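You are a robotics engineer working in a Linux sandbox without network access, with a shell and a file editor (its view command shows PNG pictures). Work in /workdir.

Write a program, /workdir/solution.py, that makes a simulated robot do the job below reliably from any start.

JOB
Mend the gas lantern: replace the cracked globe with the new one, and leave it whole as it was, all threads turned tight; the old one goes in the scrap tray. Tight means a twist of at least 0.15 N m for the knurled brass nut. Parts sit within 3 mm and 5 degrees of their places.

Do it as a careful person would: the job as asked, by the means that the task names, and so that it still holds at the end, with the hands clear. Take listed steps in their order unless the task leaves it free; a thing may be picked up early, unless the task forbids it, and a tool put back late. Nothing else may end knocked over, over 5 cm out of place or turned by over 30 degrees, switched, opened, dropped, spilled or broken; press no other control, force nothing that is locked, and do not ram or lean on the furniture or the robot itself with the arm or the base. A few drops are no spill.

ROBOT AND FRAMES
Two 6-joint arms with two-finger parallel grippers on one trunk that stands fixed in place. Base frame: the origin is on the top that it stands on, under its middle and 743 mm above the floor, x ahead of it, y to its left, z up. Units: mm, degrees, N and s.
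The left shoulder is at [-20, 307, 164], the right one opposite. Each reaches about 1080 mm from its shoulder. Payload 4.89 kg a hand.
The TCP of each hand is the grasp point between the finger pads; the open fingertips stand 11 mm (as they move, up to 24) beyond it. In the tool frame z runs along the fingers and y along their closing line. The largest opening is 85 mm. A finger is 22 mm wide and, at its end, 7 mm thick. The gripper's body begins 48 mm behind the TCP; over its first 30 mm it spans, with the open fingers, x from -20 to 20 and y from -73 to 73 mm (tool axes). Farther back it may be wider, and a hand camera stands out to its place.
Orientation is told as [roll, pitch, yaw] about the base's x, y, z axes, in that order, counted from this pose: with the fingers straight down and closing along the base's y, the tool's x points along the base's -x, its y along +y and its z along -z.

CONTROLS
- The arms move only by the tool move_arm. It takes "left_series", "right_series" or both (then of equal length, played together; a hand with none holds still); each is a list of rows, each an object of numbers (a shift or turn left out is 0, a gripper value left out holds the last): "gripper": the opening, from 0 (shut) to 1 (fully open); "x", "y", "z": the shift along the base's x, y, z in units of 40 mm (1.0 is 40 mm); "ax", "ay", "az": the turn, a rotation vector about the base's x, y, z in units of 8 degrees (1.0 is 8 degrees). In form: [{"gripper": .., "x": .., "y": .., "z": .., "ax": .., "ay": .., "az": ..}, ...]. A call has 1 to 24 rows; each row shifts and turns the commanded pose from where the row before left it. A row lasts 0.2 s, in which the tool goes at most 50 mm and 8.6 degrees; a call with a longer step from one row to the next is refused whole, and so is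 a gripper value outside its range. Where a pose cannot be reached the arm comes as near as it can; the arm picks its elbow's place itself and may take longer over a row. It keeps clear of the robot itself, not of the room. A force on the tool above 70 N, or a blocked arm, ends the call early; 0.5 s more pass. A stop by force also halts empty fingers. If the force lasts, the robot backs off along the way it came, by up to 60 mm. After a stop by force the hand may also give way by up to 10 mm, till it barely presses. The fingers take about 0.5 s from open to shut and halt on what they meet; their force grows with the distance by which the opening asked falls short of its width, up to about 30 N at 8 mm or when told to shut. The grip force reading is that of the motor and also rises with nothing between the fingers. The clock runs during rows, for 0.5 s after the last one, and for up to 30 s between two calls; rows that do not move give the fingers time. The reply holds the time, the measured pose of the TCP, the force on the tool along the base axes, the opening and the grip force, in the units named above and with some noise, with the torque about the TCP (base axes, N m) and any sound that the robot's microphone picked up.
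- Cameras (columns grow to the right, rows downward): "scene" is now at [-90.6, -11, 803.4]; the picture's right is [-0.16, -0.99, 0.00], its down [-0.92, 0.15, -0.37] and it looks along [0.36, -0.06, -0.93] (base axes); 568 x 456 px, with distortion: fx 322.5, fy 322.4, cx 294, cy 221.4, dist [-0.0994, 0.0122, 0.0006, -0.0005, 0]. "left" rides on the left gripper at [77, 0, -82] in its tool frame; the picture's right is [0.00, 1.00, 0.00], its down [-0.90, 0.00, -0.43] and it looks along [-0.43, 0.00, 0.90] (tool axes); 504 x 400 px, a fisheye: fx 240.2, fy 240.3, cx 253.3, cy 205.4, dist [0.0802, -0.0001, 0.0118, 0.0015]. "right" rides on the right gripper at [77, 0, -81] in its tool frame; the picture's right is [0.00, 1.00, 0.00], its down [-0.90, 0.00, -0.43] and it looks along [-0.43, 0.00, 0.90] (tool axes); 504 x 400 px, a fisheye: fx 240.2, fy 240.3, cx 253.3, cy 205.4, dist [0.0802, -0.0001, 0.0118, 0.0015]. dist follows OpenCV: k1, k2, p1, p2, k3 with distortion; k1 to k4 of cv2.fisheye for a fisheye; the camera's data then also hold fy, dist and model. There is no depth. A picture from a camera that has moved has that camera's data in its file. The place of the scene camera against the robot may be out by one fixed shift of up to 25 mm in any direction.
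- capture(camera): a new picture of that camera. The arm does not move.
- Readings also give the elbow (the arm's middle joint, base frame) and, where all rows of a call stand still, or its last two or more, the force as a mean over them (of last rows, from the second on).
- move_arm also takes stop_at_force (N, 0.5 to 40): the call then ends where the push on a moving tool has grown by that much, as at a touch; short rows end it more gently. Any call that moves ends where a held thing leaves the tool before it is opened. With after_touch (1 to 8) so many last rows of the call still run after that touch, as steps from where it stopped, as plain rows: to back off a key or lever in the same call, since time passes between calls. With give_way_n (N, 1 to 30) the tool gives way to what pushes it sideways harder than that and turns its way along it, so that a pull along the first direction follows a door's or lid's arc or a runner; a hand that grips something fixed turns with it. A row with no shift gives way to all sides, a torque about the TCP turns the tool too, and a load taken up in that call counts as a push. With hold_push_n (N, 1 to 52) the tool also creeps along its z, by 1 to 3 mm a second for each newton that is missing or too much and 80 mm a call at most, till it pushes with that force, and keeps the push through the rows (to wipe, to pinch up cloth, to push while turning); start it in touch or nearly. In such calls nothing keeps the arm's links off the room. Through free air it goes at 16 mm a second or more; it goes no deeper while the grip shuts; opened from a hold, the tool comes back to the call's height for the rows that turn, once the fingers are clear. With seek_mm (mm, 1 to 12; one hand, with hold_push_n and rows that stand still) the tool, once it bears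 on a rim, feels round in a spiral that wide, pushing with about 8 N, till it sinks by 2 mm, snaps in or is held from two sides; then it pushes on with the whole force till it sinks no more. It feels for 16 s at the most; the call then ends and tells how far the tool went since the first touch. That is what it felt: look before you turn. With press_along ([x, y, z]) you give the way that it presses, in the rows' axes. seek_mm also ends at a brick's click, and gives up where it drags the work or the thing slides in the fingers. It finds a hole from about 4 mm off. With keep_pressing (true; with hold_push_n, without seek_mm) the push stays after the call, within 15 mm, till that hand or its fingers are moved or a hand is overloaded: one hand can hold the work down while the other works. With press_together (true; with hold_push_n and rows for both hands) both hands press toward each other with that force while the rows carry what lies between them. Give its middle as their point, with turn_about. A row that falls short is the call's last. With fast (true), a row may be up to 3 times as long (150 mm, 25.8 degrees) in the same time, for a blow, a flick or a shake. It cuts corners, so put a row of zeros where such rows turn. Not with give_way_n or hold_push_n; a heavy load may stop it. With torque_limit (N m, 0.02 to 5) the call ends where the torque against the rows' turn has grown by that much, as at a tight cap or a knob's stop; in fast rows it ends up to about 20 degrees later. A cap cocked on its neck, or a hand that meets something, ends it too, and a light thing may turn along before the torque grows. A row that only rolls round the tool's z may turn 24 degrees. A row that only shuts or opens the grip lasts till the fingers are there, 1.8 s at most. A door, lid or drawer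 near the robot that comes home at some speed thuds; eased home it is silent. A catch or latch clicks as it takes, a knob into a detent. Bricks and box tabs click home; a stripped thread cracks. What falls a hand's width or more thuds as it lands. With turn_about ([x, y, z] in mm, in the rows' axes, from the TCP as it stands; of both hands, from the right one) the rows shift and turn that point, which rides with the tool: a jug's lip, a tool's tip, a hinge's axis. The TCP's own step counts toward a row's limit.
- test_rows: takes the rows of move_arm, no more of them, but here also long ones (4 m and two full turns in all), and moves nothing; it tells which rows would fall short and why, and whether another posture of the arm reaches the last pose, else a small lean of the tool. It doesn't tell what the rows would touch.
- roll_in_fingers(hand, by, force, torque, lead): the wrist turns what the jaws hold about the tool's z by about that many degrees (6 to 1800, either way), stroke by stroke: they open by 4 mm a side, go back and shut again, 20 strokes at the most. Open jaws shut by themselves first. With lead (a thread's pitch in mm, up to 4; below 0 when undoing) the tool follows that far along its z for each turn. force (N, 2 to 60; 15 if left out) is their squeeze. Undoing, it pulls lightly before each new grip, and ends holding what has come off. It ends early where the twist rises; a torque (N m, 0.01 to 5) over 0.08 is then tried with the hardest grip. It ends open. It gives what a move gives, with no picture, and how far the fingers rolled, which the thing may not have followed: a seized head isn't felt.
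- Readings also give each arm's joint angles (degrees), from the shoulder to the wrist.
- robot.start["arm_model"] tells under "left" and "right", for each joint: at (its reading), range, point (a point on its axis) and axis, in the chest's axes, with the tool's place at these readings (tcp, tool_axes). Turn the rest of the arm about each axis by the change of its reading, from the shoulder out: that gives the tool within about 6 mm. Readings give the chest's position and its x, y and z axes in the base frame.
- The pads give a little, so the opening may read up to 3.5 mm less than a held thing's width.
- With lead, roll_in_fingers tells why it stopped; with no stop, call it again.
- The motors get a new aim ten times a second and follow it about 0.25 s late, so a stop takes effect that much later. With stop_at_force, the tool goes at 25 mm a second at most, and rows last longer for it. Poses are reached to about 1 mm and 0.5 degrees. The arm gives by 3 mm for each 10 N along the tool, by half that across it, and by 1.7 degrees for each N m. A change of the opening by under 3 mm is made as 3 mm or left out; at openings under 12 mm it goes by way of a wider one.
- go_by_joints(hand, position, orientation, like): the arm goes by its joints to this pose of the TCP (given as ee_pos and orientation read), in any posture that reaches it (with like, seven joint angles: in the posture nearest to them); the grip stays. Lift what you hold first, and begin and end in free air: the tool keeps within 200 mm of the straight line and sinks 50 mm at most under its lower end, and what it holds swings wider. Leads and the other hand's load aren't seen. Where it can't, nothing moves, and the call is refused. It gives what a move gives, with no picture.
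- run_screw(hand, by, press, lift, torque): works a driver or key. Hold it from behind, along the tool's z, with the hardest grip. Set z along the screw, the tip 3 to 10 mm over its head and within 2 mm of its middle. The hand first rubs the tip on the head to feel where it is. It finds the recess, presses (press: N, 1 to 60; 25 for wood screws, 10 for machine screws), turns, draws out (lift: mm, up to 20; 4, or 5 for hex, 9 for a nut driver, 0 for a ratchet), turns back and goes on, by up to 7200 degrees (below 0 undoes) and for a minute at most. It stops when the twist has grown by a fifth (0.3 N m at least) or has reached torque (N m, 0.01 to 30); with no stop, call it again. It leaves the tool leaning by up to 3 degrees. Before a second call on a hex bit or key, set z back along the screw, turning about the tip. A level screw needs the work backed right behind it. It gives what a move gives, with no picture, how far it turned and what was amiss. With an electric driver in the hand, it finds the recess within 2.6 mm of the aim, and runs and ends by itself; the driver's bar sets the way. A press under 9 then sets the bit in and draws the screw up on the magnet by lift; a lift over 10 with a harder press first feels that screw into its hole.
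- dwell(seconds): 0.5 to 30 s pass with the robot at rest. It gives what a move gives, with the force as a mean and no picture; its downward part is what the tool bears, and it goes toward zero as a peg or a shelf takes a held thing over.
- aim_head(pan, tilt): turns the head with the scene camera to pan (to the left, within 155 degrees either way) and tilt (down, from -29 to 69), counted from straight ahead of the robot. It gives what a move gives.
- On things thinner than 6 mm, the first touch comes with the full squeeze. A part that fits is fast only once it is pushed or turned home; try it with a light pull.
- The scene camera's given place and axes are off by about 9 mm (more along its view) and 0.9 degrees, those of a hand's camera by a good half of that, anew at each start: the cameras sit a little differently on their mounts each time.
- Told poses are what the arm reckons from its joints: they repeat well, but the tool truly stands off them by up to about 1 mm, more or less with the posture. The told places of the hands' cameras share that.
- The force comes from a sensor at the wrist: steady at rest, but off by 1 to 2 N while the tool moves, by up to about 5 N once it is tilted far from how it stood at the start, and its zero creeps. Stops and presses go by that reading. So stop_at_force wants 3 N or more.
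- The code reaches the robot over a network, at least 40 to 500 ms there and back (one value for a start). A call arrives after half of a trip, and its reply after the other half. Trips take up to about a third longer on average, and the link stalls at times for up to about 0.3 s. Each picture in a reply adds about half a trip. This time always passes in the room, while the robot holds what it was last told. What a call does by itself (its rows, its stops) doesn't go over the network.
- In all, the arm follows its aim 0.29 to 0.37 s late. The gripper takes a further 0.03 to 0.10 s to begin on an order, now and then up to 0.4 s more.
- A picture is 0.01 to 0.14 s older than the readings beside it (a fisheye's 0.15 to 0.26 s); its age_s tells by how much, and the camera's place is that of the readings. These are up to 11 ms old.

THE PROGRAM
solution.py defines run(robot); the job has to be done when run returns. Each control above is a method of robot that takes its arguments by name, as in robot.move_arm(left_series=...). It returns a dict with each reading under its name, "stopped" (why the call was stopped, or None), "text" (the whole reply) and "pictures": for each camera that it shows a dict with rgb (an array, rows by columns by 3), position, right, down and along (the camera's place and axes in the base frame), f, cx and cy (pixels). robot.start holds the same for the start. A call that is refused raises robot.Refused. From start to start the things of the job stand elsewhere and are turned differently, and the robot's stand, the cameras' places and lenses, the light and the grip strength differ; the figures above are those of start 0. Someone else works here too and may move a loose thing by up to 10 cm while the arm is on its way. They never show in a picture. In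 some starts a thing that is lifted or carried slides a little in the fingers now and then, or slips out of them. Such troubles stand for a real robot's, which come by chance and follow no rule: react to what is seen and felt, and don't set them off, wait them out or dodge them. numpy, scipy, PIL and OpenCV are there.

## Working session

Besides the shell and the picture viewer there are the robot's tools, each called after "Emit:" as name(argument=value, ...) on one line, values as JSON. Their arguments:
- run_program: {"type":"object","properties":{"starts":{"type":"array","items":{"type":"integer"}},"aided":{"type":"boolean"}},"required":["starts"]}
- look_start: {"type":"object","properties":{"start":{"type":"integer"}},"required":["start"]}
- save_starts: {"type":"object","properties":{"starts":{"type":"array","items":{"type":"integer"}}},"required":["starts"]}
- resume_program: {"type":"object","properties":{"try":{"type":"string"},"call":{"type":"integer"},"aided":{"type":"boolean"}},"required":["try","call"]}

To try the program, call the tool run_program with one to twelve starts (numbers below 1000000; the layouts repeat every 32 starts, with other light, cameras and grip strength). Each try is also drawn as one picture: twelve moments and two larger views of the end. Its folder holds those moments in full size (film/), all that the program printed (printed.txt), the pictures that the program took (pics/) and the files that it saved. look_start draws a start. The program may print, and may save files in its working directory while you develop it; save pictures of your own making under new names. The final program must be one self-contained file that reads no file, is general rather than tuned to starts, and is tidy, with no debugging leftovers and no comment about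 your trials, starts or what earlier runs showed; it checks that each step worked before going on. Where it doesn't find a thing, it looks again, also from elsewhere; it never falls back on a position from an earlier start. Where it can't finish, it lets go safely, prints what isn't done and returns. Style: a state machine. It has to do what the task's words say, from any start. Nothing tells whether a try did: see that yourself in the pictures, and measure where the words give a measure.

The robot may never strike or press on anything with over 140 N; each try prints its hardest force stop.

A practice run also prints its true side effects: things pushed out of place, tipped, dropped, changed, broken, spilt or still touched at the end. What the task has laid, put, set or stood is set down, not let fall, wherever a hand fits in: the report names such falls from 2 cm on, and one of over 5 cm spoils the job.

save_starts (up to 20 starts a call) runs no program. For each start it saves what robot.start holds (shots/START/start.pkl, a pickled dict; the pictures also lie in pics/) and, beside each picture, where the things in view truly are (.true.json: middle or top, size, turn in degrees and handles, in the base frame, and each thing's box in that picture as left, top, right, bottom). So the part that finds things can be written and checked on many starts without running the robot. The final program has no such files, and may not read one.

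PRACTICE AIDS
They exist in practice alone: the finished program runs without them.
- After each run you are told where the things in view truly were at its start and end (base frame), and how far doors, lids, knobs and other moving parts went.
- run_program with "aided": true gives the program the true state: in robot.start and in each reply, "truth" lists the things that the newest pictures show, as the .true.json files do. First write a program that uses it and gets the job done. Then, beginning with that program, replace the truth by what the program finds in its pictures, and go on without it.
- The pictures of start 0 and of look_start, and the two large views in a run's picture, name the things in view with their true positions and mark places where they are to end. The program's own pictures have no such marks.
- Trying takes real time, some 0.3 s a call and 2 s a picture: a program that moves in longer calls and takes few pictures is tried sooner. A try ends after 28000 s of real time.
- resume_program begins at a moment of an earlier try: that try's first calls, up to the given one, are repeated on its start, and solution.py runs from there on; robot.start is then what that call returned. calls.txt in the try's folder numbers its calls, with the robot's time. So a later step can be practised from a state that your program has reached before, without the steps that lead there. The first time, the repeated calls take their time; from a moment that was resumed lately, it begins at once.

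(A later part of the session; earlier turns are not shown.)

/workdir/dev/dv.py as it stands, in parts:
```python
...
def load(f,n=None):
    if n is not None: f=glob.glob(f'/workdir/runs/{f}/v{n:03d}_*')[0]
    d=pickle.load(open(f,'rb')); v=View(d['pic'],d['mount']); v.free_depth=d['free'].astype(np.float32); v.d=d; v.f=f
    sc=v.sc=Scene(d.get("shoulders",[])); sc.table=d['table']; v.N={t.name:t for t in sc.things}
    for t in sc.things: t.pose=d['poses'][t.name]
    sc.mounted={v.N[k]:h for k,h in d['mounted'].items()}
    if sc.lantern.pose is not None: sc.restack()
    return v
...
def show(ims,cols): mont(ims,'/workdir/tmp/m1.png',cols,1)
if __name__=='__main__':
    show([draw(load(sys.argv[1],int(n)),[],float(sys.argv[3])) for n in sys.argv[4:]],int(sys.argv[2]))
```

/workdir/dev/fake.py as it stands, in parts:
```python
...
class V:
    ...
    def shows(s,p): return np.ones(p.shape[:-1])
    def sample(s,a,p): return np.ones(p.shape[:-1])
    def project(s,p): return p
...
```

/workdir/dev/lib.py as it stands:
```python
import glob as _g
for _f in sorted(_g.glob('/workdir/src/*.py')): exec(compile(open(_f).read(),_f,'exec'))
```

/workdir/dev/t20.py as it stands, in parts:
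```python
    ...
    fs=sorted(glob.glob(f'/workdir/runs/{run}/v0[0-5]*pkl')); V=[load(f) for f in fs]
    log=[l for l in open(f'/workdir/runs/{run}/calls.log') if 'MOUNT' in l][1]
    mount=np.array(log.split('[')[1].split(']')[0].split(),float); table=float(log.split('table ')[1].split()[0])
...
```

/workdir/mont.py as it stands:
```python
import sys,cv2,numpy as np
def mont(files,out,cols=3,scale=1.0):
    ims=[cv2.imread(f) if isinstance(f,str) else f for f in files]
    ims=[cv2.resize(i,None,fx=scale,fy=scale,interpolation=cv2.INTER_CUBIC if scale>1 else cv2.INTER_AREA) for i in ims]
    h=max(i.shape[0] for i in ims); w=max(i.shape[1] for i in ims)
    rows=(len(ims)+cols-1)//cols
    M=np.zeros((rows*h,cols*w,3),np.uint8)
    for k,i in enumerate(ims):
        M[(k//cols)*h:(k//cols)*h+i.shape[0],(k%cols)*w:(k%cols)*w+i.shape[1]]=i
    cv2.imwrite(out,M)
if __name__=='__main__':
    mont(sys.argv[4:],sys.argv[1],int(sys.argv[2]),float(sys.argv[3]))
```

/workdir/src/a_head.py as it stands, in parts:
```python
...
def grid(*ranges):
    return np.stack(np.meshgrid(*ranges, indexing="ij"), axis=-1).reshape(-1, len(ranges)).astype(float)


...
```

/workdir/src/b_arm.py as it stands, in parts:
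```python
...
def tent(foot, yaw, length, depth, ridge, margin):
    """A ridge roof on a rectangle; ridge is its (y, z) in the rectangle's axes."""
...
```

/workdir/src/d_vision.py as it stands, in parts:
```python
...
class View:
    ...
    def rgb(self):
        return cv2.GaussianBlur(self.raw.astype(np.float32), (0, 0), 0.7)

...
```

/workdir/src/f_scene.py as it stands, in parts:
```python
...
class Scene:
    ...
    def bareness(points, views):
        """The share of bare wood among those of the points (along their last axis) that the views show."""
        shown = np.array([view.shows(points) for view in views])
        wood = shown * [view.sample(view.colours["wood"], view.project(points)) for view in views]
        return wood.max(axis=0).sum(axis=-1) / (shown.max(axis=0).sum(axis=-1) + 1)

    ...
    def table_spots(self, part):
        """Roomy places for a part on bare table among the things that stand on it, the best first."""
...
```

```bash
cd /workdir; grep -E "^# .*(STATE|LEAF|MOUNT)" runs/019_start45/calls.log | tr '\n' ';' | sed 's/STATE//g'; echo; grep -E "FIT (FIND|FIT_GLOBE|FIT_NUT)" runs/019_start45/calls.log | grep -v r130 | cut -c3-; for s in 10 12; do grep -E "FIT (HOOD_ASIDE|FIT_HOOD) hood" runs/019_start$s/calls.log | cut -c3-;  done
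```

```text
# 0  LOOK_ROUND 0.0;# 32 LEAF [-201.5  154.4    0. ] 74 None;# 32  CALIBRATE 30.8;# 57 MOUNT [ -3.6   1.5 -12.    0.2   0.3   0.2] [-0.  -0.1  4. ] table 0.0 0.59 0.61 0.57 0.52 0.57 0.56;# 62 MOUNT [-3.6 -0.2 -8.4  0.2  0.3  0.2] [-0.  -0.1 -0. ] table -4.0 0.59 0.61 0.57 0.52 0.57 0.56;# 62 LEAF [-189.6  144.4   -4. ] 75 None;# 62  FIND_THINGS 101.8;# 62  RECOVER 101.8;# 69  FIND_THINGS 133.4;# 69  RECOVER 133.4;# 75  FIND_THINGS 141.2;# 75  RECOVER 141.2;# 81  FIND_THINGS 148.8;# 81  UNSCREW 148.8;# 145  NUT_ASIDE 298.2;# 156  HOOD_ASIDE 316.4;# 184  SCRAP_GLOBE 362.3;# 213  FIT_GLOBE 412.4;# 234  RECOVER 443.1;# 240  FIT_GLOBE 450.5;# 244  RECOVER 456.8;# 250  FIT_GLOBE 465.3;# 290  FIT_HOOD 532.3;# 318  FIT_NUT 577.8;# 346  TIGHTEN 622.0;# 398  INSPECT 758.6;# 413  SCRAP_GLOBE 778.2;# 413  WITHDRAW 778.2;
62 FIT FIND_THINGS scrap_tray r520 v10 0.85 1.1 0.5 -0.0 tilt 0.0 None
62 FIT FIND_THINGS new_globe r520 v10 0.65 -0.9 0.6 0.3 tilt 10.7 10
69 FIT FIND_THINGS new_globe r12 v1 0.58 -0.1 -0.0 2.2 tilt 12.6 10
75 FIT FIND_THINGS new_globe r12 v1 0.46 2.9 -1.3 -5.5 tilt 12.4 10
81 FIT FIND_THINGS new_globe r12 v1 0.44 3.1 2.0 -6.3 tilt 10.2 10
218 FIT FIT_GLOBE new_globe r12 v1 0.66 -0.1 0.1 0.5 tilt 9.3 10
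222 FIT FIT_GLOBE new_globe r12 v1 0.66 0.1 0.5 0.1 tilt 9.3 10
226 FIT FIT_GLOBE new_globe r3 v1 0.64 0.7 0.3 0.3 tilt 9.5 10
230 FIT FIT_GLOBE new_globe r3 v1 0.63 0.4 0.6 0.1 tilt 9.4 10
234 FIT FIT_GLOBE new_globe r3 v1 0.54 -0.3 0.5 -0.5 tilt 0.3 0
234 FIT FIT_GLOBE lantern r12 v1 0.04 -1.2 -6.1 0.0 tilt 0.0 0
240 FIT FIT_GLOBE lantern r12 v2 0.51 0.2 -1.0 0.0 tilt 0.0 0
244 FIT FIT_GLOBE new_globe r3 v1 0.51 0.8 0.1 -0.1 tilt 0.4 0
244 FIT FIT_GLOBE lantern r12 v1 0.01 -8.1 -6.5 0.0 tilt 0.0 0
250 FIT FIT_GLOBE lantern r12 v2 0.48 -0.4 -0.3 -0.0 tilt 0.0 0
254 FIT FIT_GLOBE new_globe r3 v1 0.58 -0.0 0.4 0.2 tilt 0.3 0
261 FIT FIT_GLOBE new_globe r12 v1 0.52 -0.6 -0.3 10.0 tilt 2.8 0
266 FIT FIT_GLOBE new_globe r12 v1 0.55 -0.1 0.6 -0.2 tilt 0.1 0
270 FIT FIT_GLOBE new_globe r12 v1 0.50 -0.0 0.7 -0.3 tilt 0.2 0
274 FIT FIT_GLOBE new_globe r3 v1 0.47 0.4 -0.1 -0.4 tilt 0.1 0
278 FIT FIT_GLOBE new_globe r3 v1 0.47 0.1 0.6 0.2 tilt 0.2 0
282 FIT FIT_GLOBE new_globe r3 v1 0.44 -0.3 0.2 0.0 tilt 0.1 0
282 FIT FIT_GLOBE lantern r12 v1 0.54 0.2 -0.6 -0.0 tilt 0.0 0
290 FIT FIT_GLOBE new_globe r12 v1 0.14 -22.8 7.1 -93.0 tilt 16.9 0
290 FIT FIT_GLOBE new_globe r2 v1 0.53 0.4 0.4 0.7 tilt 0.0 0
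290 FIT FIT_GLOBE lantern r12 v1 0.41 0.2 -0.3 -0.0 tilt 0.0 0
323 FIT FIT_NUT nut r12 v1 0.48 -1.2 0.3 2.1 tilt 15.6 17
327 FIT FIT_NUT nut r12 v1 0.45 0.1 -0.5 -0.7 tilt 18.4 17
331 FIT FIT_NUT nut r3 v1 0.39 0.1 -0.7 -0.5 tilt 17.3 18
335 FIT FIT_NUT nut r3 v1 0.43 0.1 -0.2 -0.3 tilt 17.4 18
339 FIT FIT_NUT nut r3 v1 0.56 0.7 -0.8 0.4 tilt 1.1 1
339 FIT FIT_NUT lantern r12 v1 0.52 0.8 -1.5 -0.0 tilt 0.0 0
346 FIT FIT_NUT nut r12 v1 0.00 -11.2 -13.5 -208.0 tilt 0.0 0
346 FIT FIT_NUT nut r2 v1 0.57 0.5 -0.1 0.2 tilt 0.0 0
346 FIT FIT_NUT lantern r12 v1 0.53 0.8 -0.4 -0.0 tilt 0.0 0
151 FIT HOOD_ASIDE hood r3 v1 0.41 0.9 0.4 -0.2 tilt 0.2 0
155 FIT HOOD_ASIDE hood r3 v1 0.49 1.0 0.0 -0.3 tilt 0.2 0
161 FIT HOOD_ASIDE hood r3 v1 0.55 0.4 0.6 -0.5 tilt 0.4 0
168 FIT HOOD_ASIDE hood r12 v1 0.54 0.4 -0.1 0.8 tilt 4.0 4
168 FIT HOOD_ASIDE hood r130 v1 0.54 0.4 -0.1 0.8 tilt 3.9 4
231 FIT FIT_HOOD hood r12 v1 0.55 0.5 -0.1 0.7 tilt 4.0 4
231 FIT FIT_HOOD hood r130 v1 0.55 0.5 -0.1 0.7 tilt 4.0 4
235 FIT FIT_HOOD hood r12 v1 0.49 0.3 -0.1 0.3 tilt 3.9 4
235 FIT FIT_HOOD hood r130 v1 0.49 0.3 -0.1 0.4 tilt 3.9 4
239 FIT FIT_HOOD hood r3 v1 0.54 0.2 0.4 -0.2 tilt 4.0 4
243 FIT FIT_HOOD hood r3 v1 0.55 0.2 0.7 -0.5 tilt 3.7 4
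247 FIT FIT_HOOD hood r3 v1 0.54 0.4 0.6 -0.0 tilt 1.2 1
254 FIT FIT_HOOD hood r12 v1 0.07 16.6 -13.2 -159.5 tilt 1.9 0
254 FIT FIT_HOOD hood r130 v1 0.17 8.7 98.9 -155.5 tilt 1.0 0
254 FIT FIT_HOOD hood r2 v1 0.49 0.4 0.4 0.4 tilt 0.0 0
149 FIT HOOD_ASIDE hood r3 v1 0.39 0.1 -0.4 -0.3 tilt 0.1 0
153 FIT HOOD_ASIDE hood r3 v1 0.51 -0.4 0.0 0.3 tilt 0.0 0
159 FIT HOOD_ASIDE hood r3 v1 0.54 -0.3 0.1 -0.3 tilt 0.2 0
166 FIT HOOD_ASIDE hood r12 v1 0.55 -0.4 0.2 0.1 tilt 3.7 4
166 FIT HOOD_ASIDE hood r130 v1 0.55 -0.4 0.2 0.0 tilt 3.7 4
236 FIT FIT_HOOD hood r12 v1 0.58 -0.3 0.4 0.5 tilt 3.6 4
236 FIT FIT_HOOD hood r130 v1 0.58 -0.3 0.4 0.5 tilt 3.6 4
240 FIT FIT_HOOD hood r12 v1 0.48 -0.1 0.4 -0.1 tilt 3.7 4
240 FIT FIT_HOOD hood r130 v1 0.48 -0.1 0.4 -0.1 tilt 3.8 4
244 FIT FIT_HOOD hood r3 v1 0.53 0.1 -0.6 0.0 tilt 3.9 4
248 FIT FIT_HOOD hood r3 v1 0.54 0.1 -0.4 -0.2 tilt 3.9 4
252 FIT FIT_HOOD hood r3 v1 0.51 -0.4 -0.0 0.4 tilt 0.2 0
259 FIT FIT_HOOD hood r12 v1 0.03 -9.2 7.9 -155.9 tilt 1.2 0
259 FIT FIT_HOOD hood r130 v1 0.31 68.8 -58.7 -159.8 tilt 4.7 0
259 FIT FIT_HOOD hood r2 v1 0.49 -0.1 -0.7 0.0 tilt 0.0 0
```

```bash
cd /workdir/dev; cat > t22.py <<'E'
from dv import *
def scene_of(run):
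    fs=sorted(glob.glob(f'/workdir/runs/{run}/v*pkl')); late=load([f for f in fs if 'NUT_ASIDE' in f][0]); sc=late.sc
    V=[load(f) for f in fs if 'LOOK_ROUND' in f or 'CALIB' in f]
    L=open(f'/workdir/runs/{run}/calls.log').read().split('\n')
    log=[l for l in L if 'MOUNT' in l][1]; mount=np.array(log.split('[')[1].split(']')[0].split(),float)
    V=[v for v in V if v.d['hand']==V[-1].d['hand']]
    for v in V: v.mount=mount
    lf=[l for l in L if 'LEAF' in l][-1]; sc.leaflet=tent(np.array(lf.split('[')[1].split(']')[0].split(),float),float(lf.split(']')[1].split()[0]),420,193,(53,264),5)
    sc.overview=V; return sc
def topmap(run):
    sc=scene_of(run); V=sc.overview
    P=grid(np.arange(560,-200,-2.5),np.arange(560,-560,-2.5),[sc.table]).reshape(304,448,3)
    sh=np.array([v.shows(P) for v in V]); rgb=np.array([v.sample(v.raw,v.project(P)) for v in V]).astype(float); rgb[~sh]=np.nan
    im=np.nan_to_num(np.nanmedian(rgb,axis=0))[...,::-1].astype(np.uint8).copy()
    b=sc.bareness(P[:,:,None].repeat(1,2),V)*2
    im2=(np.dstack([b,b,b])*255).clip(0,255).astype(np.uint8); im2[~sh.any(0)]=(120,0,0)
    px=lambda p:(int((560-p[1])/2.5),int((560-p[0])/2.5))
    for part,c in((sc.nut,(0,0,255)),(sc.hood,(255,0,0))):
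        S=sc.table_spots(part)
        for i,s in enumerate(S[:8]):
            for I in (im,im2): cv2.circle(I,px(s),int(part.shape.radius/2.5) if i<2 else 2,c,1)
        sc.mounted.pop(part,None); part.pose=S[0]
    cv2.putText(im,run,(3,14),0,0.45,(0,255,255),1)
    return [im,im2]
if __name__=='__main__':
    import warnings; warnings.simplefilter('ignore')
    show(sum([topmap(r) for r in sys.argv[1:]],[]),4)
E
python t22.py 019_start10 019_start12 019_start45 019_start0 019_start11 019_start20
```

```text
(no output)
```

View /workdir/tmp/m1.png

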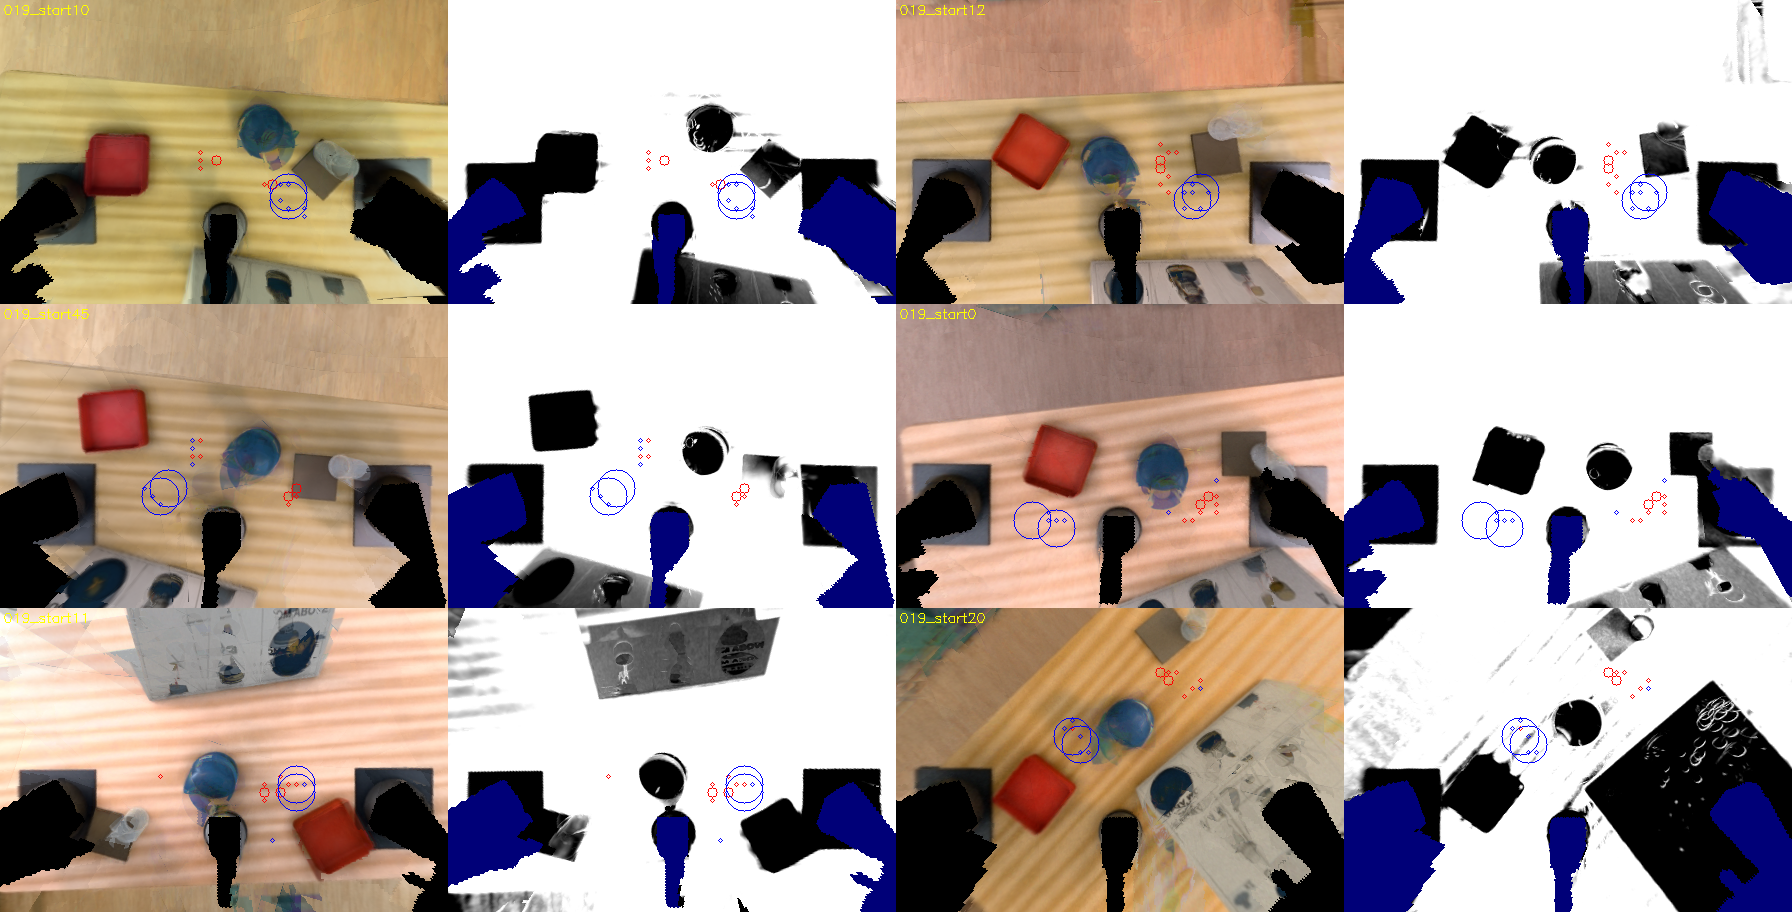

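```bash
cd /workdir && wc -l src/*.py && cat src/h_job.py
```

```text
  120 src/a_head.py
  162 src/b_arm.py
  247 src/c_motion.py
  342 src/d_vision.py
   41 src/e_things.py
  238 src/f_scene.py
  164 src/g_rig.py
  481 src/h_job.py
 1795 total


# ------------------------------------------------------------------- skills

class Worker:
    """The handwork that the job is made of. Each skill raises Trouble where it does not work."""

    LOOKOUTS = [(200, -280), (200, 280), (200, 0), (0, -200), (0, 200), (420, -220), (420, 220)]

    def __init__(self, robot):
        self.rig = Rig(robot)
        self.scene = self.rig.scene
        self.puts_tried = 0

    def glance_round(self, hand):
        """Pictures from where the hand is: straight down, then ever farther across the table."""
        views = [self.rig.look(hand)]
        wrist, facing = hand.aim + Arm.TOOL * UP, bearing(-hand.aim)
        level = hand.arm.stance_at(hand.aim, np.clip(wrap(facing - hand.arm.heading(*hand.stance[:2])), -165, 165))
        for lean in (0, 22, 45):
            axes = turn(lean * compass(facing - 90)) @ hand.arm.pose(level)[1]
            if self.rig.slip_past(hand, hand.arm.stance(wrist + Arm.TOOL * axes[:, 2], axes)):
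                views.append(self.rig.look(hand))
        self.rig.slip_past(hand, level)
        return views

    def arcs_over_lantern(self, hands, heights, opening):
        """For each hand that can turn over the lantern (cost, hand, least twist, most twist), the best first."""
        found = []
        for hand in hands:
            low, high, room = self.rig.free_arc(hand, heights, opening)
            if high - low >= 60:
                stance = hand.arm.stance_at(self.scene.on_axis(heights[0]), hand.stance[3])
                found.append((self.rig.effort(hand, stance, room) - 0.2 * (high - low), hand, low, high))
        if not found:
            raise Trouble("no hand has room to turn over the lantern")
        return sorted(found, key=lambda arc: arc[0])

    def calibrate(self, hands):
        """Measure the camera mount of one of these hands on the lantern; returns the hand and its views."""
        _, hand, low, high = self.arcs_over_lantern(hands, (275, 400), FULL_OPENING)[0]
        twists = (low + high) / 2 + np.array([-1, 0, 1]) * min(120, (high - low) / 2)
        hand.grip(FULL_OPENING)
        views = []
        for height, twist in zip(np.repeat([400, 275], 3), [*twists, *twists[::-1]]):
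            self.rig.go([Option(0, hand, [hand.arm.stance_at(self.scene.on_axis(height), twist)])])
            views.append(self.rig.look(hand))
        self.scene.fit_mount(views)
        return hand, views

    def touch_nut(self, hand):
        """The z of the top of the lantern's nut, by a touch of the shut fingertips."""
        lowest = self.scene.nut.top + (TOUCH_DEPTH - 18) * UP
        hand.grip(0)
        stance = hand.arm.stance_at(lowest, hand.stance[3])
        self.rig.go([Option(0, hand, [raised(stance, 45), stance])])
        if not hand.feel(lowest, force=4.0, shift=2.5):
            self.scene.lose(self.scene.lantern)
            raise Trouble("the fingers did not meet the lantern's top")
        height = hand.position[2] - TOUCH_DEPTH
        hand.rise()
        return height

    def hunt(self, thing):
        """Look for a thing from above its last place, and then from all over the table."""
        scene = self.scene
        targets = list(self.LOOKOUTS)
        if thing.pose is not None:
            targets = [thing.pose] * 2 + sorted(targets, key=lambda target: level_distance(target, thing.pose))
        for count, target in enumerate(targets):
            try:
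                view = self.rig.look_from_above(target)
            except Trouble:
                continue
            thing.views = thing.views[-5:] + [view]
            if (scene.locate(thing, thing.views, anywhere=thing.pose is None or count > 0)
                    if self.rig.active.calibrated else scene.spot_lantern([view])):
                return
        scene.lose(thing)
        raise Trouble(f"the {thing.name} is not to be seen")

    def confirm(self, thing, view, tolerance):
        """Check that a thing is where it was, and return the little that it is off by."""
        thing = self.scene.lantern if thing in self.scene.mounted else thing
        before = thing.top
        if not self.scene.locate(thing, [view]):
            self.scene.lose(thing, [view])
            raise Trouble(f"the {thing.name} is no longer in its place")
        if level_distance(thing.top, before) > tolerance:
            raise Trouble(f"the {thing.name} has moved")
        return thing.top - before

    def plan_grasp(self, part, goals):
        """Options of one hand, made ready for it, to take a part so that it can be put at one of the goals."""
        options = []
        for hand, pitch in itertools.product(self.rig.hands, (0, 15, -15, 30, -30)):
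            ends = [option.cost for goal in goals[:5] for option in self.rig.options(hand, part, goal, part.hold(pitch))]
            for option in self.rig.options(hand, part, part.pose, part.hold(pitch)) if ends else []:
                option.cost += min(ends) + (16 + 0.4 * abs(pitch) if pitch else 0) + (0 if hand.calibrated else 12)
                options.append(option)
        if not options:
            if part not in self.scene.mounted:
                self.scene.lose(part)
            raise Trouble(f"no hand can take the {part.name} to its place")
        hand = min(options, key=lambda option: option.cost).hand
        if not hand.calibrated:
            self.calibrate([hand])
            hand.calibrated = True
        return [option for option in options if option.hand is hand]

    def reach(self, part, options):
        """Bring the open fingers down round a part, looking before and after."""
        hand = options[0].hand
        hand.grip(part.opening)
        hold = self.rig.go(options).hold
        self.confirm(part, self.rig.look(hand), 10)
        position, axes = tool_at(part.pose, hold)
        hand.move(at_height(position, hand.aim[2]), axes)
        if hand.feel(position):
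            raise hand.snag(f"the fingers met something on their way to the {part.name}")
        self.confirm(part, self.rig.look(hand), 5)
        hand.move(at_height(tool_at(part.pose, hold)[0], position[2]))
        return hand

    def lift(self, hand, part):
        """Lift the clamped part into free air, unless more than its own weight comes with it."""
        start, self.puts_tried = hand.aim, 0
        hand.note_hold(part)
        self.measure_hold(hand, self.rig.look(hand, tare=False), standing=True)
        hand.play(hand.line(start + 10 * UP, shift=3.0) + pause(3))
        if hand.force[2] < -5.5:
            hand.part = None
            hand.move(start, shift=3.0)
            raise Trouble(f"the {part.name} does not come free")
        self.scene.mounted.pop(part, None)
        self.scene.restack()
        self.check_grip(hand)
        hand.rise()
        self.measure_hold(hand, self.rig.look(hand))

    def check_grip(self, hand):
        if not hand.spans(hand.part):
            raise Trouble(f"the {hand.part.name} has slipped out of the fingers")

    def measure_hold(self, hand, view, standing=False, freedom=None):
        """See how the part sits in the fingers. While it stands its height is known; later it may slide down."""
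        self.check_grip(hand)
        part = hand.part
        pose, score = part.fit([view], part.pose, 3, 3, range(-15, 7, 3), freedom)
        if score >= part.scores[0]:
            ranged = part.ranged(pose, view, part.top, UP if standing else at_height(view.place - part.top, 0))
            part.pose = ranged if np.linalg.norm(ranged - pose) < 3.5 else pose
            hand.note_hold(part)

    def lower(self, hand, height, tolerance):
        """Feel the held part down till its foot stands at this height."""
        def gap():
            return hand.held_pose[2] - height

        for push in (0, 7, 7):
            if push:
                hand.play(pause(6), hold_push_n=push, press_along=[0, 0, -1])
            if not (gap() > 8 and hand.feel(hand.aim - (gap() - 6) * UP)
                    or hand.feel(hand.aim - (gap() + tolerance + 5) * UP, shift=2.0)):
                raise Trouble(f"the {hand.part.name} found nothing to stand on")
            self.check_grip(hand)
            if gap() > tolerance - 1:
                self.measure_hold(hand, self.rig.look(hand, tare=False), freedom=(3, 0, 0))
            if gap() <= tolerance:
                return
        raise hand.snag(f"the {hand.part.name} does not go down into its place")

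    def put(self, hand, goals, support):
        """Stand the held part at one of the goals, which are on the support, or on the table without one."""
        scene, part = self.scene, hand.part
        spin_cost = 0.2 if part is scene.hood and support is scene.lantern else 0.0
        options = []
        for rank, goal in enumerate(goals):
            for option in self.rig.options(hand, part, goal, hand.hold, spin_cost):
                option.cost += 5 * np.sqrt(rank)
                options.append(option)
        foot = self.rig.go(options).pose[:3]
        view = self.rig.look(hand)
        self.measure_hold(hand, view)
        if support:
            foot = foot + self.confirm(support, view, 10)
        position, axes = tool_at(upright(foot, part.pose[5]), hand.hold)
        hand.move(at_height(position, hand.aim[2]), axes)
        self.lower(hand, foot[2], 3.0 if support is scene.lantern else 8.0)
        part.pose = upright(foot, part.pose[5])
        scene.lose(part)
        hand.let_go(part.opening)
        hand.rise()
        view = self.rig.look(hand)
        self.confirm(part, view, np.inf)
        if support:
            self.confirm(support, view, np.inf)

    def transfer(self, part, goals, support=None):
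        """Bring a part to one of the goals. A hold that has failed twice is given up for a fresh one."""
        hand = self.rig.active
        if hand.part is part and self.puts_tried >= 2:
            self.puts_tried = 0
            self.put(hand, self.scene.table_spots(part), None)
        if hand.part is not part:
            hand = self.reach(part, self.plan_grasp(part, goals))
            hand.clamp(part)
            self.lift(hand, part)
        self.puts_tried += 1
        self.put(hand, goals, support)

    def reach_nut(self, undoing):
        """Bring a hand round the nut, at the start of its stroke; returns the hand and the stroke's twists."""
        scene, nut = self.scene, self.scene.nut
        height, lift = scene.mounted[nut] + nut.grip_height, scene.lift_at(nut.pose)
        hands = [hand for hand in self.rig.hands if hand.calibrated]
        _, hand, *arc = self.arcs_over_lantern(hands, (height, height + lift), nut.opening)[0]
        first, last = (hand.arm.stance_at(scene.on_axis(height), twist) for twist in (arc if undoing else arc[::-1]))
        hold = hold_of(nut.pose, *hand.arm.pose(first))
        self.reach(nut, [Option(0, hand, [raised(first, lift), first, last, raised(last, lift)], hold=hold)])
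        return hand, first[3], last[3]

    def regrip_nut(self, hand, twist):
        """Let go of the nut, roll back to this twist and take the nut again."""
        nut = self.scene.nut
        hand.let_go(nut.width + 12)
        hand.play(hand.line(at_height(hand.aim, nut.pose[2] + nut.grip_height))
                  + hand.roll(twist - hand.stance[3]) + pause(3))
        hand.tare()
        hand.clamp(nut)

    def note_turn(self, angle):
        scene = self.scene
        scene.mount(scene.nut, np.clip(scene.mounted[scene.nut] + angle / 360 * THREAD_PITCH, NUT_TIGHT, NUT_LOOSE))

    def nut_is_free(self, hand):
        """Pull lightly at the nut, in two steps; tells whether it follows."""
        for pull in (Hand.GIVE[2] * hand.force[2] + 1.4, 1.5):
            hand.play([row(pull * UP)] + pause(3))
            if hand.force[2] < -3.2:
                return False
        return True

    def unscrew(self):
        """Turn the nut till a light pull lifts it. Where it is stiff, a firm push keeps the lantern from turning."""
        nut = self.scene.nut
        hand, first, last = self.reach_nut(undoing=True)
        stroke, stiff = last - first, True
        hand.clamp(nut)
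        for _ in range(int(MOST_TURNING / stroke)):
            if self.nut_is_free(hand):
                nut.pose = upright(hand.position - nut.grip_height * UP)
                self.lift(hand, nut)
                return
            if stiff:
                self.regrip_nut(hand, first)
                hand.play(pause(4) + hand.roll(60, step=10), hold_push_n=15)
            self.regrip_nut(hand, first)
            stiff = not hand.play([row(-2 * UP)] + hand.roll(35, step=9)
                                  + hand.roll(stroke - 35, rise=stroke / 360 * THREAD_PITCH) + pause(2),
                                  torque_limit=RUNNING_TORQUE)
            self.note_turn(hand.stance[3] - first)
        raise Trouble("the nut does not come off its thread")

    def screw_down(self):
        """Run the nut down its thread and draw it tight; returns the torque that it took."""
        scene, nut = self.scene, self.scene.nut
        hand, first, last = self.reach_nut(undoing=False)
        for _ in range(int(MOST_TURNING / (first - last))):
            self.regrip_nut(hand, first)
            step = 22 if scene.mounted[nut] > NUT_TIGHT + 2 else 9
            ran_free = hand.play(pause(2) + hand.roll(last - first, step), hold_push_n=8, torque_limit=RUNNING_TORQUE)
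            self.note_turn(hand.stance[3] - first)
            torque = 0.0 if ran_free else self.draw_tight(hand, first)
            if torque > TIGHT_TORQUE:
                scene.mount(nut, NUT_TIGHT)
                hand.let_go(nut.opening)
                hand.rise()
                return torque
        raise Trouble("the nut does not get tight")

    def draw_tight(self, hand, twist):
        """Turn on in small steps under a firm push; returns the mean torque of the last three.

        Fingers that have crept down the nut take it anew, lest they rub on the hood.
        """
        nut, torques = self.scene.nut, [0.0] * 3
        self.regrip_nut(hand, min(twist, hand.stance[3] + 60))
        while len(torques) < 15 and np.mean(torques[-3:]) <= TIGHT_TORQUE:
            if hand.position[2] < nut.pose[2] + nut.grip_height - 3.5:
                self.regrip_nut(hand, hand.stance[3])
            hand.play([row(Hand.GIVE * (hand.force[2] - 11) * UP)] + hand.roll(-4))
            torques.append(hand.torque)
        return np.mean(torques[-3:])

    def back_off(self):
        """After a setback: let go of what is not held, and rise into free air."""
        hand, part = self.rig.active, self.rig.active.part
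        hand.rest()
        if part and not hand.spans(part):
            part.pose = upright(at_height(hand.held_pose, self.scene.table), part.pose[5])
            self.scene.lose(part)
            hand.let_go(part.opening)
        elif not part and hand.clamped:
            hand.let_go(hand.clamped.opening)
        hand.rise()


# ------------------------------------------------------------ state machine

class State(Enum):
    LOOK_ROUND = "find the lantern"
    CALIBRATE = "measure the lantern's place and height"
    FIND_THINGS = "find the scrap tray and the new globe"
    UNSCREW = "unscrew the nut"
    NUT_ASIDE = "set the nut aside"
    HOOD_ASIDE = "set the hood aside"
    SCRAP_GLOBE = "put the cracked globe in the scrap tray"
    FIT_GLOBE = "fit the new globe"
    FIT_HOOD = "put the hood back"
    FIT_NUT = "put the nut back"
    TIGHTEN = "tighten the nut"
    INSPECT = "check the finished work"
    WITHDRAW = "take the hands clear"
    RECOVER = "get over a setback"
    GIVE_UP = "let go safely"
    DONE = "done"


class Job:
    """The state machine. Each state has a method of its name, which returns the next state."""

    MOST_SETBACKS = 7

    def __init__(self, robot):
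        self.errors = (Trouble, robot.Refused)
        self.worker = Worker(robot)
        self.scene, self.rig = self.worker.scene, self.worker.rig
        self.step = State.LOOK_ROUND
        self.setbacks = dict.fromkeys(State, 0)
        self.may_redo = True

    def run(self):
        state = self.step
        while state is not State.DONE:
            if state not in (State.RECOVER, State.GIVE_UP):
                self.step = state
            self.rig.variety = 10.0 * max(self.setbacks[self.step] - 1, 0)
            try:
                state = getattr(self, state.name.lower())()
            except self.errors as trouble:
                print(f"Setback in trying to {self.step.value}: {trouble}.")
                self.setbacks[self.step] += 1
                state = State.RECOVER if self.setbacks[self.step] <= self.MOST_SETBACKS else State.GIVE_UP

    def look_round(self):
        scene = self.scene
        scene.overview = [view for hand in self.rig.hands for view in self.worker.glance_round(hand)]
        found = scene.spot_lantern(scene.overview)
        scene.spot_leaflet(scene.overview, margin=20)
        if not found:
            self.worker.hunt(scene.lantern)
        return State.CALIBRATE

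    def calibrate(self):
        scene = self.scene
        hand, views = self.worker.calibrate(self.rig.hands)
        scene.table = self.worker.touch_nut(hand) - NUT_TIGHT - NUT.height
        scene.fit_mount(views)
        hand.calibrated = True
        scene.overview = [view for view in scene.overview if view.mount is hand.mount] + views
        scene.spot_leaflet(scene.overview, margin=5)
        return State.FIND_THINGS

    def find_things(self):
        scene = self.scene
        for thing in (scene.tray, scene.new_globe):
            if thing.pose is None and not scene.locate(thing, scene.overview, anywhere=True):
                self.worker.hunt(thing)
        self.worker.plan_grasp(scene.old_globe, scene.tray_spots())
        self.worker.plan_grasp(scene.new_globe, scene.seat_of(scene.new_globe))
        return State.UNSCREW

    def unscrew(self):
        if self.scene.nut in self.scene.mounted:
            self.worker.unscrew()
        return State.NUT_ASIDE

    def nut_aside(self):
        self._take_off(self.scene.nut)
        return State.HOOD_ASIDE

    def hood_aside(self):
        self._take_off(self.scene.hood)
        return State.SCRAP_GLOBE

    def scrap_globe(self):
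        scene, globe = self.scene, self.scene.old_globe
        if self.rig.active.part is globe or not scene.in_tray(globe):
            self.worker.transfer(globe, scene.tray_spots(), scene.tray)
        if not scene.in_tray(globe):
            raise Trouble("the cracked globe is not in the tray")
        return State.FIT_GLOBE

    def fit_globe(self):
        self._fit(self.scene.new_globe)
        return State.FIT_HOOD

    def fit_hood(self):
        self._fit(self.scene.hood)
        return State.FIT_NUT

    def fit_nut(self):
        self._fit(self.scene.nut)
        return State.TIGHTEN

    def tighten(self):
        scene = self.scene
        torque = self.worker.screw_down()
        gap = self.worker.touch_nut(self.rig.active) - scene.nut.top[2]
        print(f"The nut took {torque:.2f} N m and is {abs(gap):.1f} mm from its first height.")
        if gap < 2.5:
            return State.INSPECT
        may_redo, self.may_redo = self.may_redo, False
        return State.UNSCREW if may_redo else State.GIVE_UP

    def inspect(self):
        scene = self.scene
        for thing in (scene.lantern, scene.tray, scene.old_globe):
            self.worker.hunt(thing)
        self.scrap_globe()
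        return State.WITHDRAW

    def withdraw(self):
        for hand in self.rig.hands:
            if hand.aim[2] < self.scene.table + 340:
                self.rig.slip_past(hand, raised(hand.stance, self.scene.table + 400 - hand.aim[2]))
        print("The lantern is mended and the cracked globe is in the scrap tray.")
        return State.DONE

    def recover(self):
        self.worker.back_off()
        for thing in self.scene.things:
            if thing.lost:
                self.worker.hunt(thing)
        return self.step

    def give_up(self):
        for action in (self.worker.back_off, self._set_down, self.worker.back_off):
            try:
                action()
            except self.errors as trouble:
                print(f"Setback in letting go: {trouble}.")
        steps = list(State)
        undone = steps[steps.index(self.step):steps.index(State.WITHDRAW)] or [self.step]
        print("Not done: " + "; ".join(step.value for step in undone) + ".")
        return State.DONE

    def _take_off(self, part):
        if part in self.scene.mounted or self.rig.active.part is part:
            self.worker.transfer(part, self.scene.table_spots(part))

    def _fit(self, part):
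        self.worker.transfer(part, self.scene.seat_of(part), self.scene.lantern)
        if part not in self.scene.mounted:
            raise Trouble(f"the {part.name} does not sit in its place")

    def _set_down(self):
        """Stand a held part on a free place, or failing that on whatever is under it."""
        hand = self.rig.active
        try:
            if hand.part:
                self.worker.put(hand, self.scene.table_spots(hand.part), None)
        finally:
            if hand.part:
                hand.feel(hand.aim - (hand.held_pose[2] - self.scene.table) * UP)
                hand.let_go(hand.part.opening)


def run(robot):
    Job(robot).run()
```

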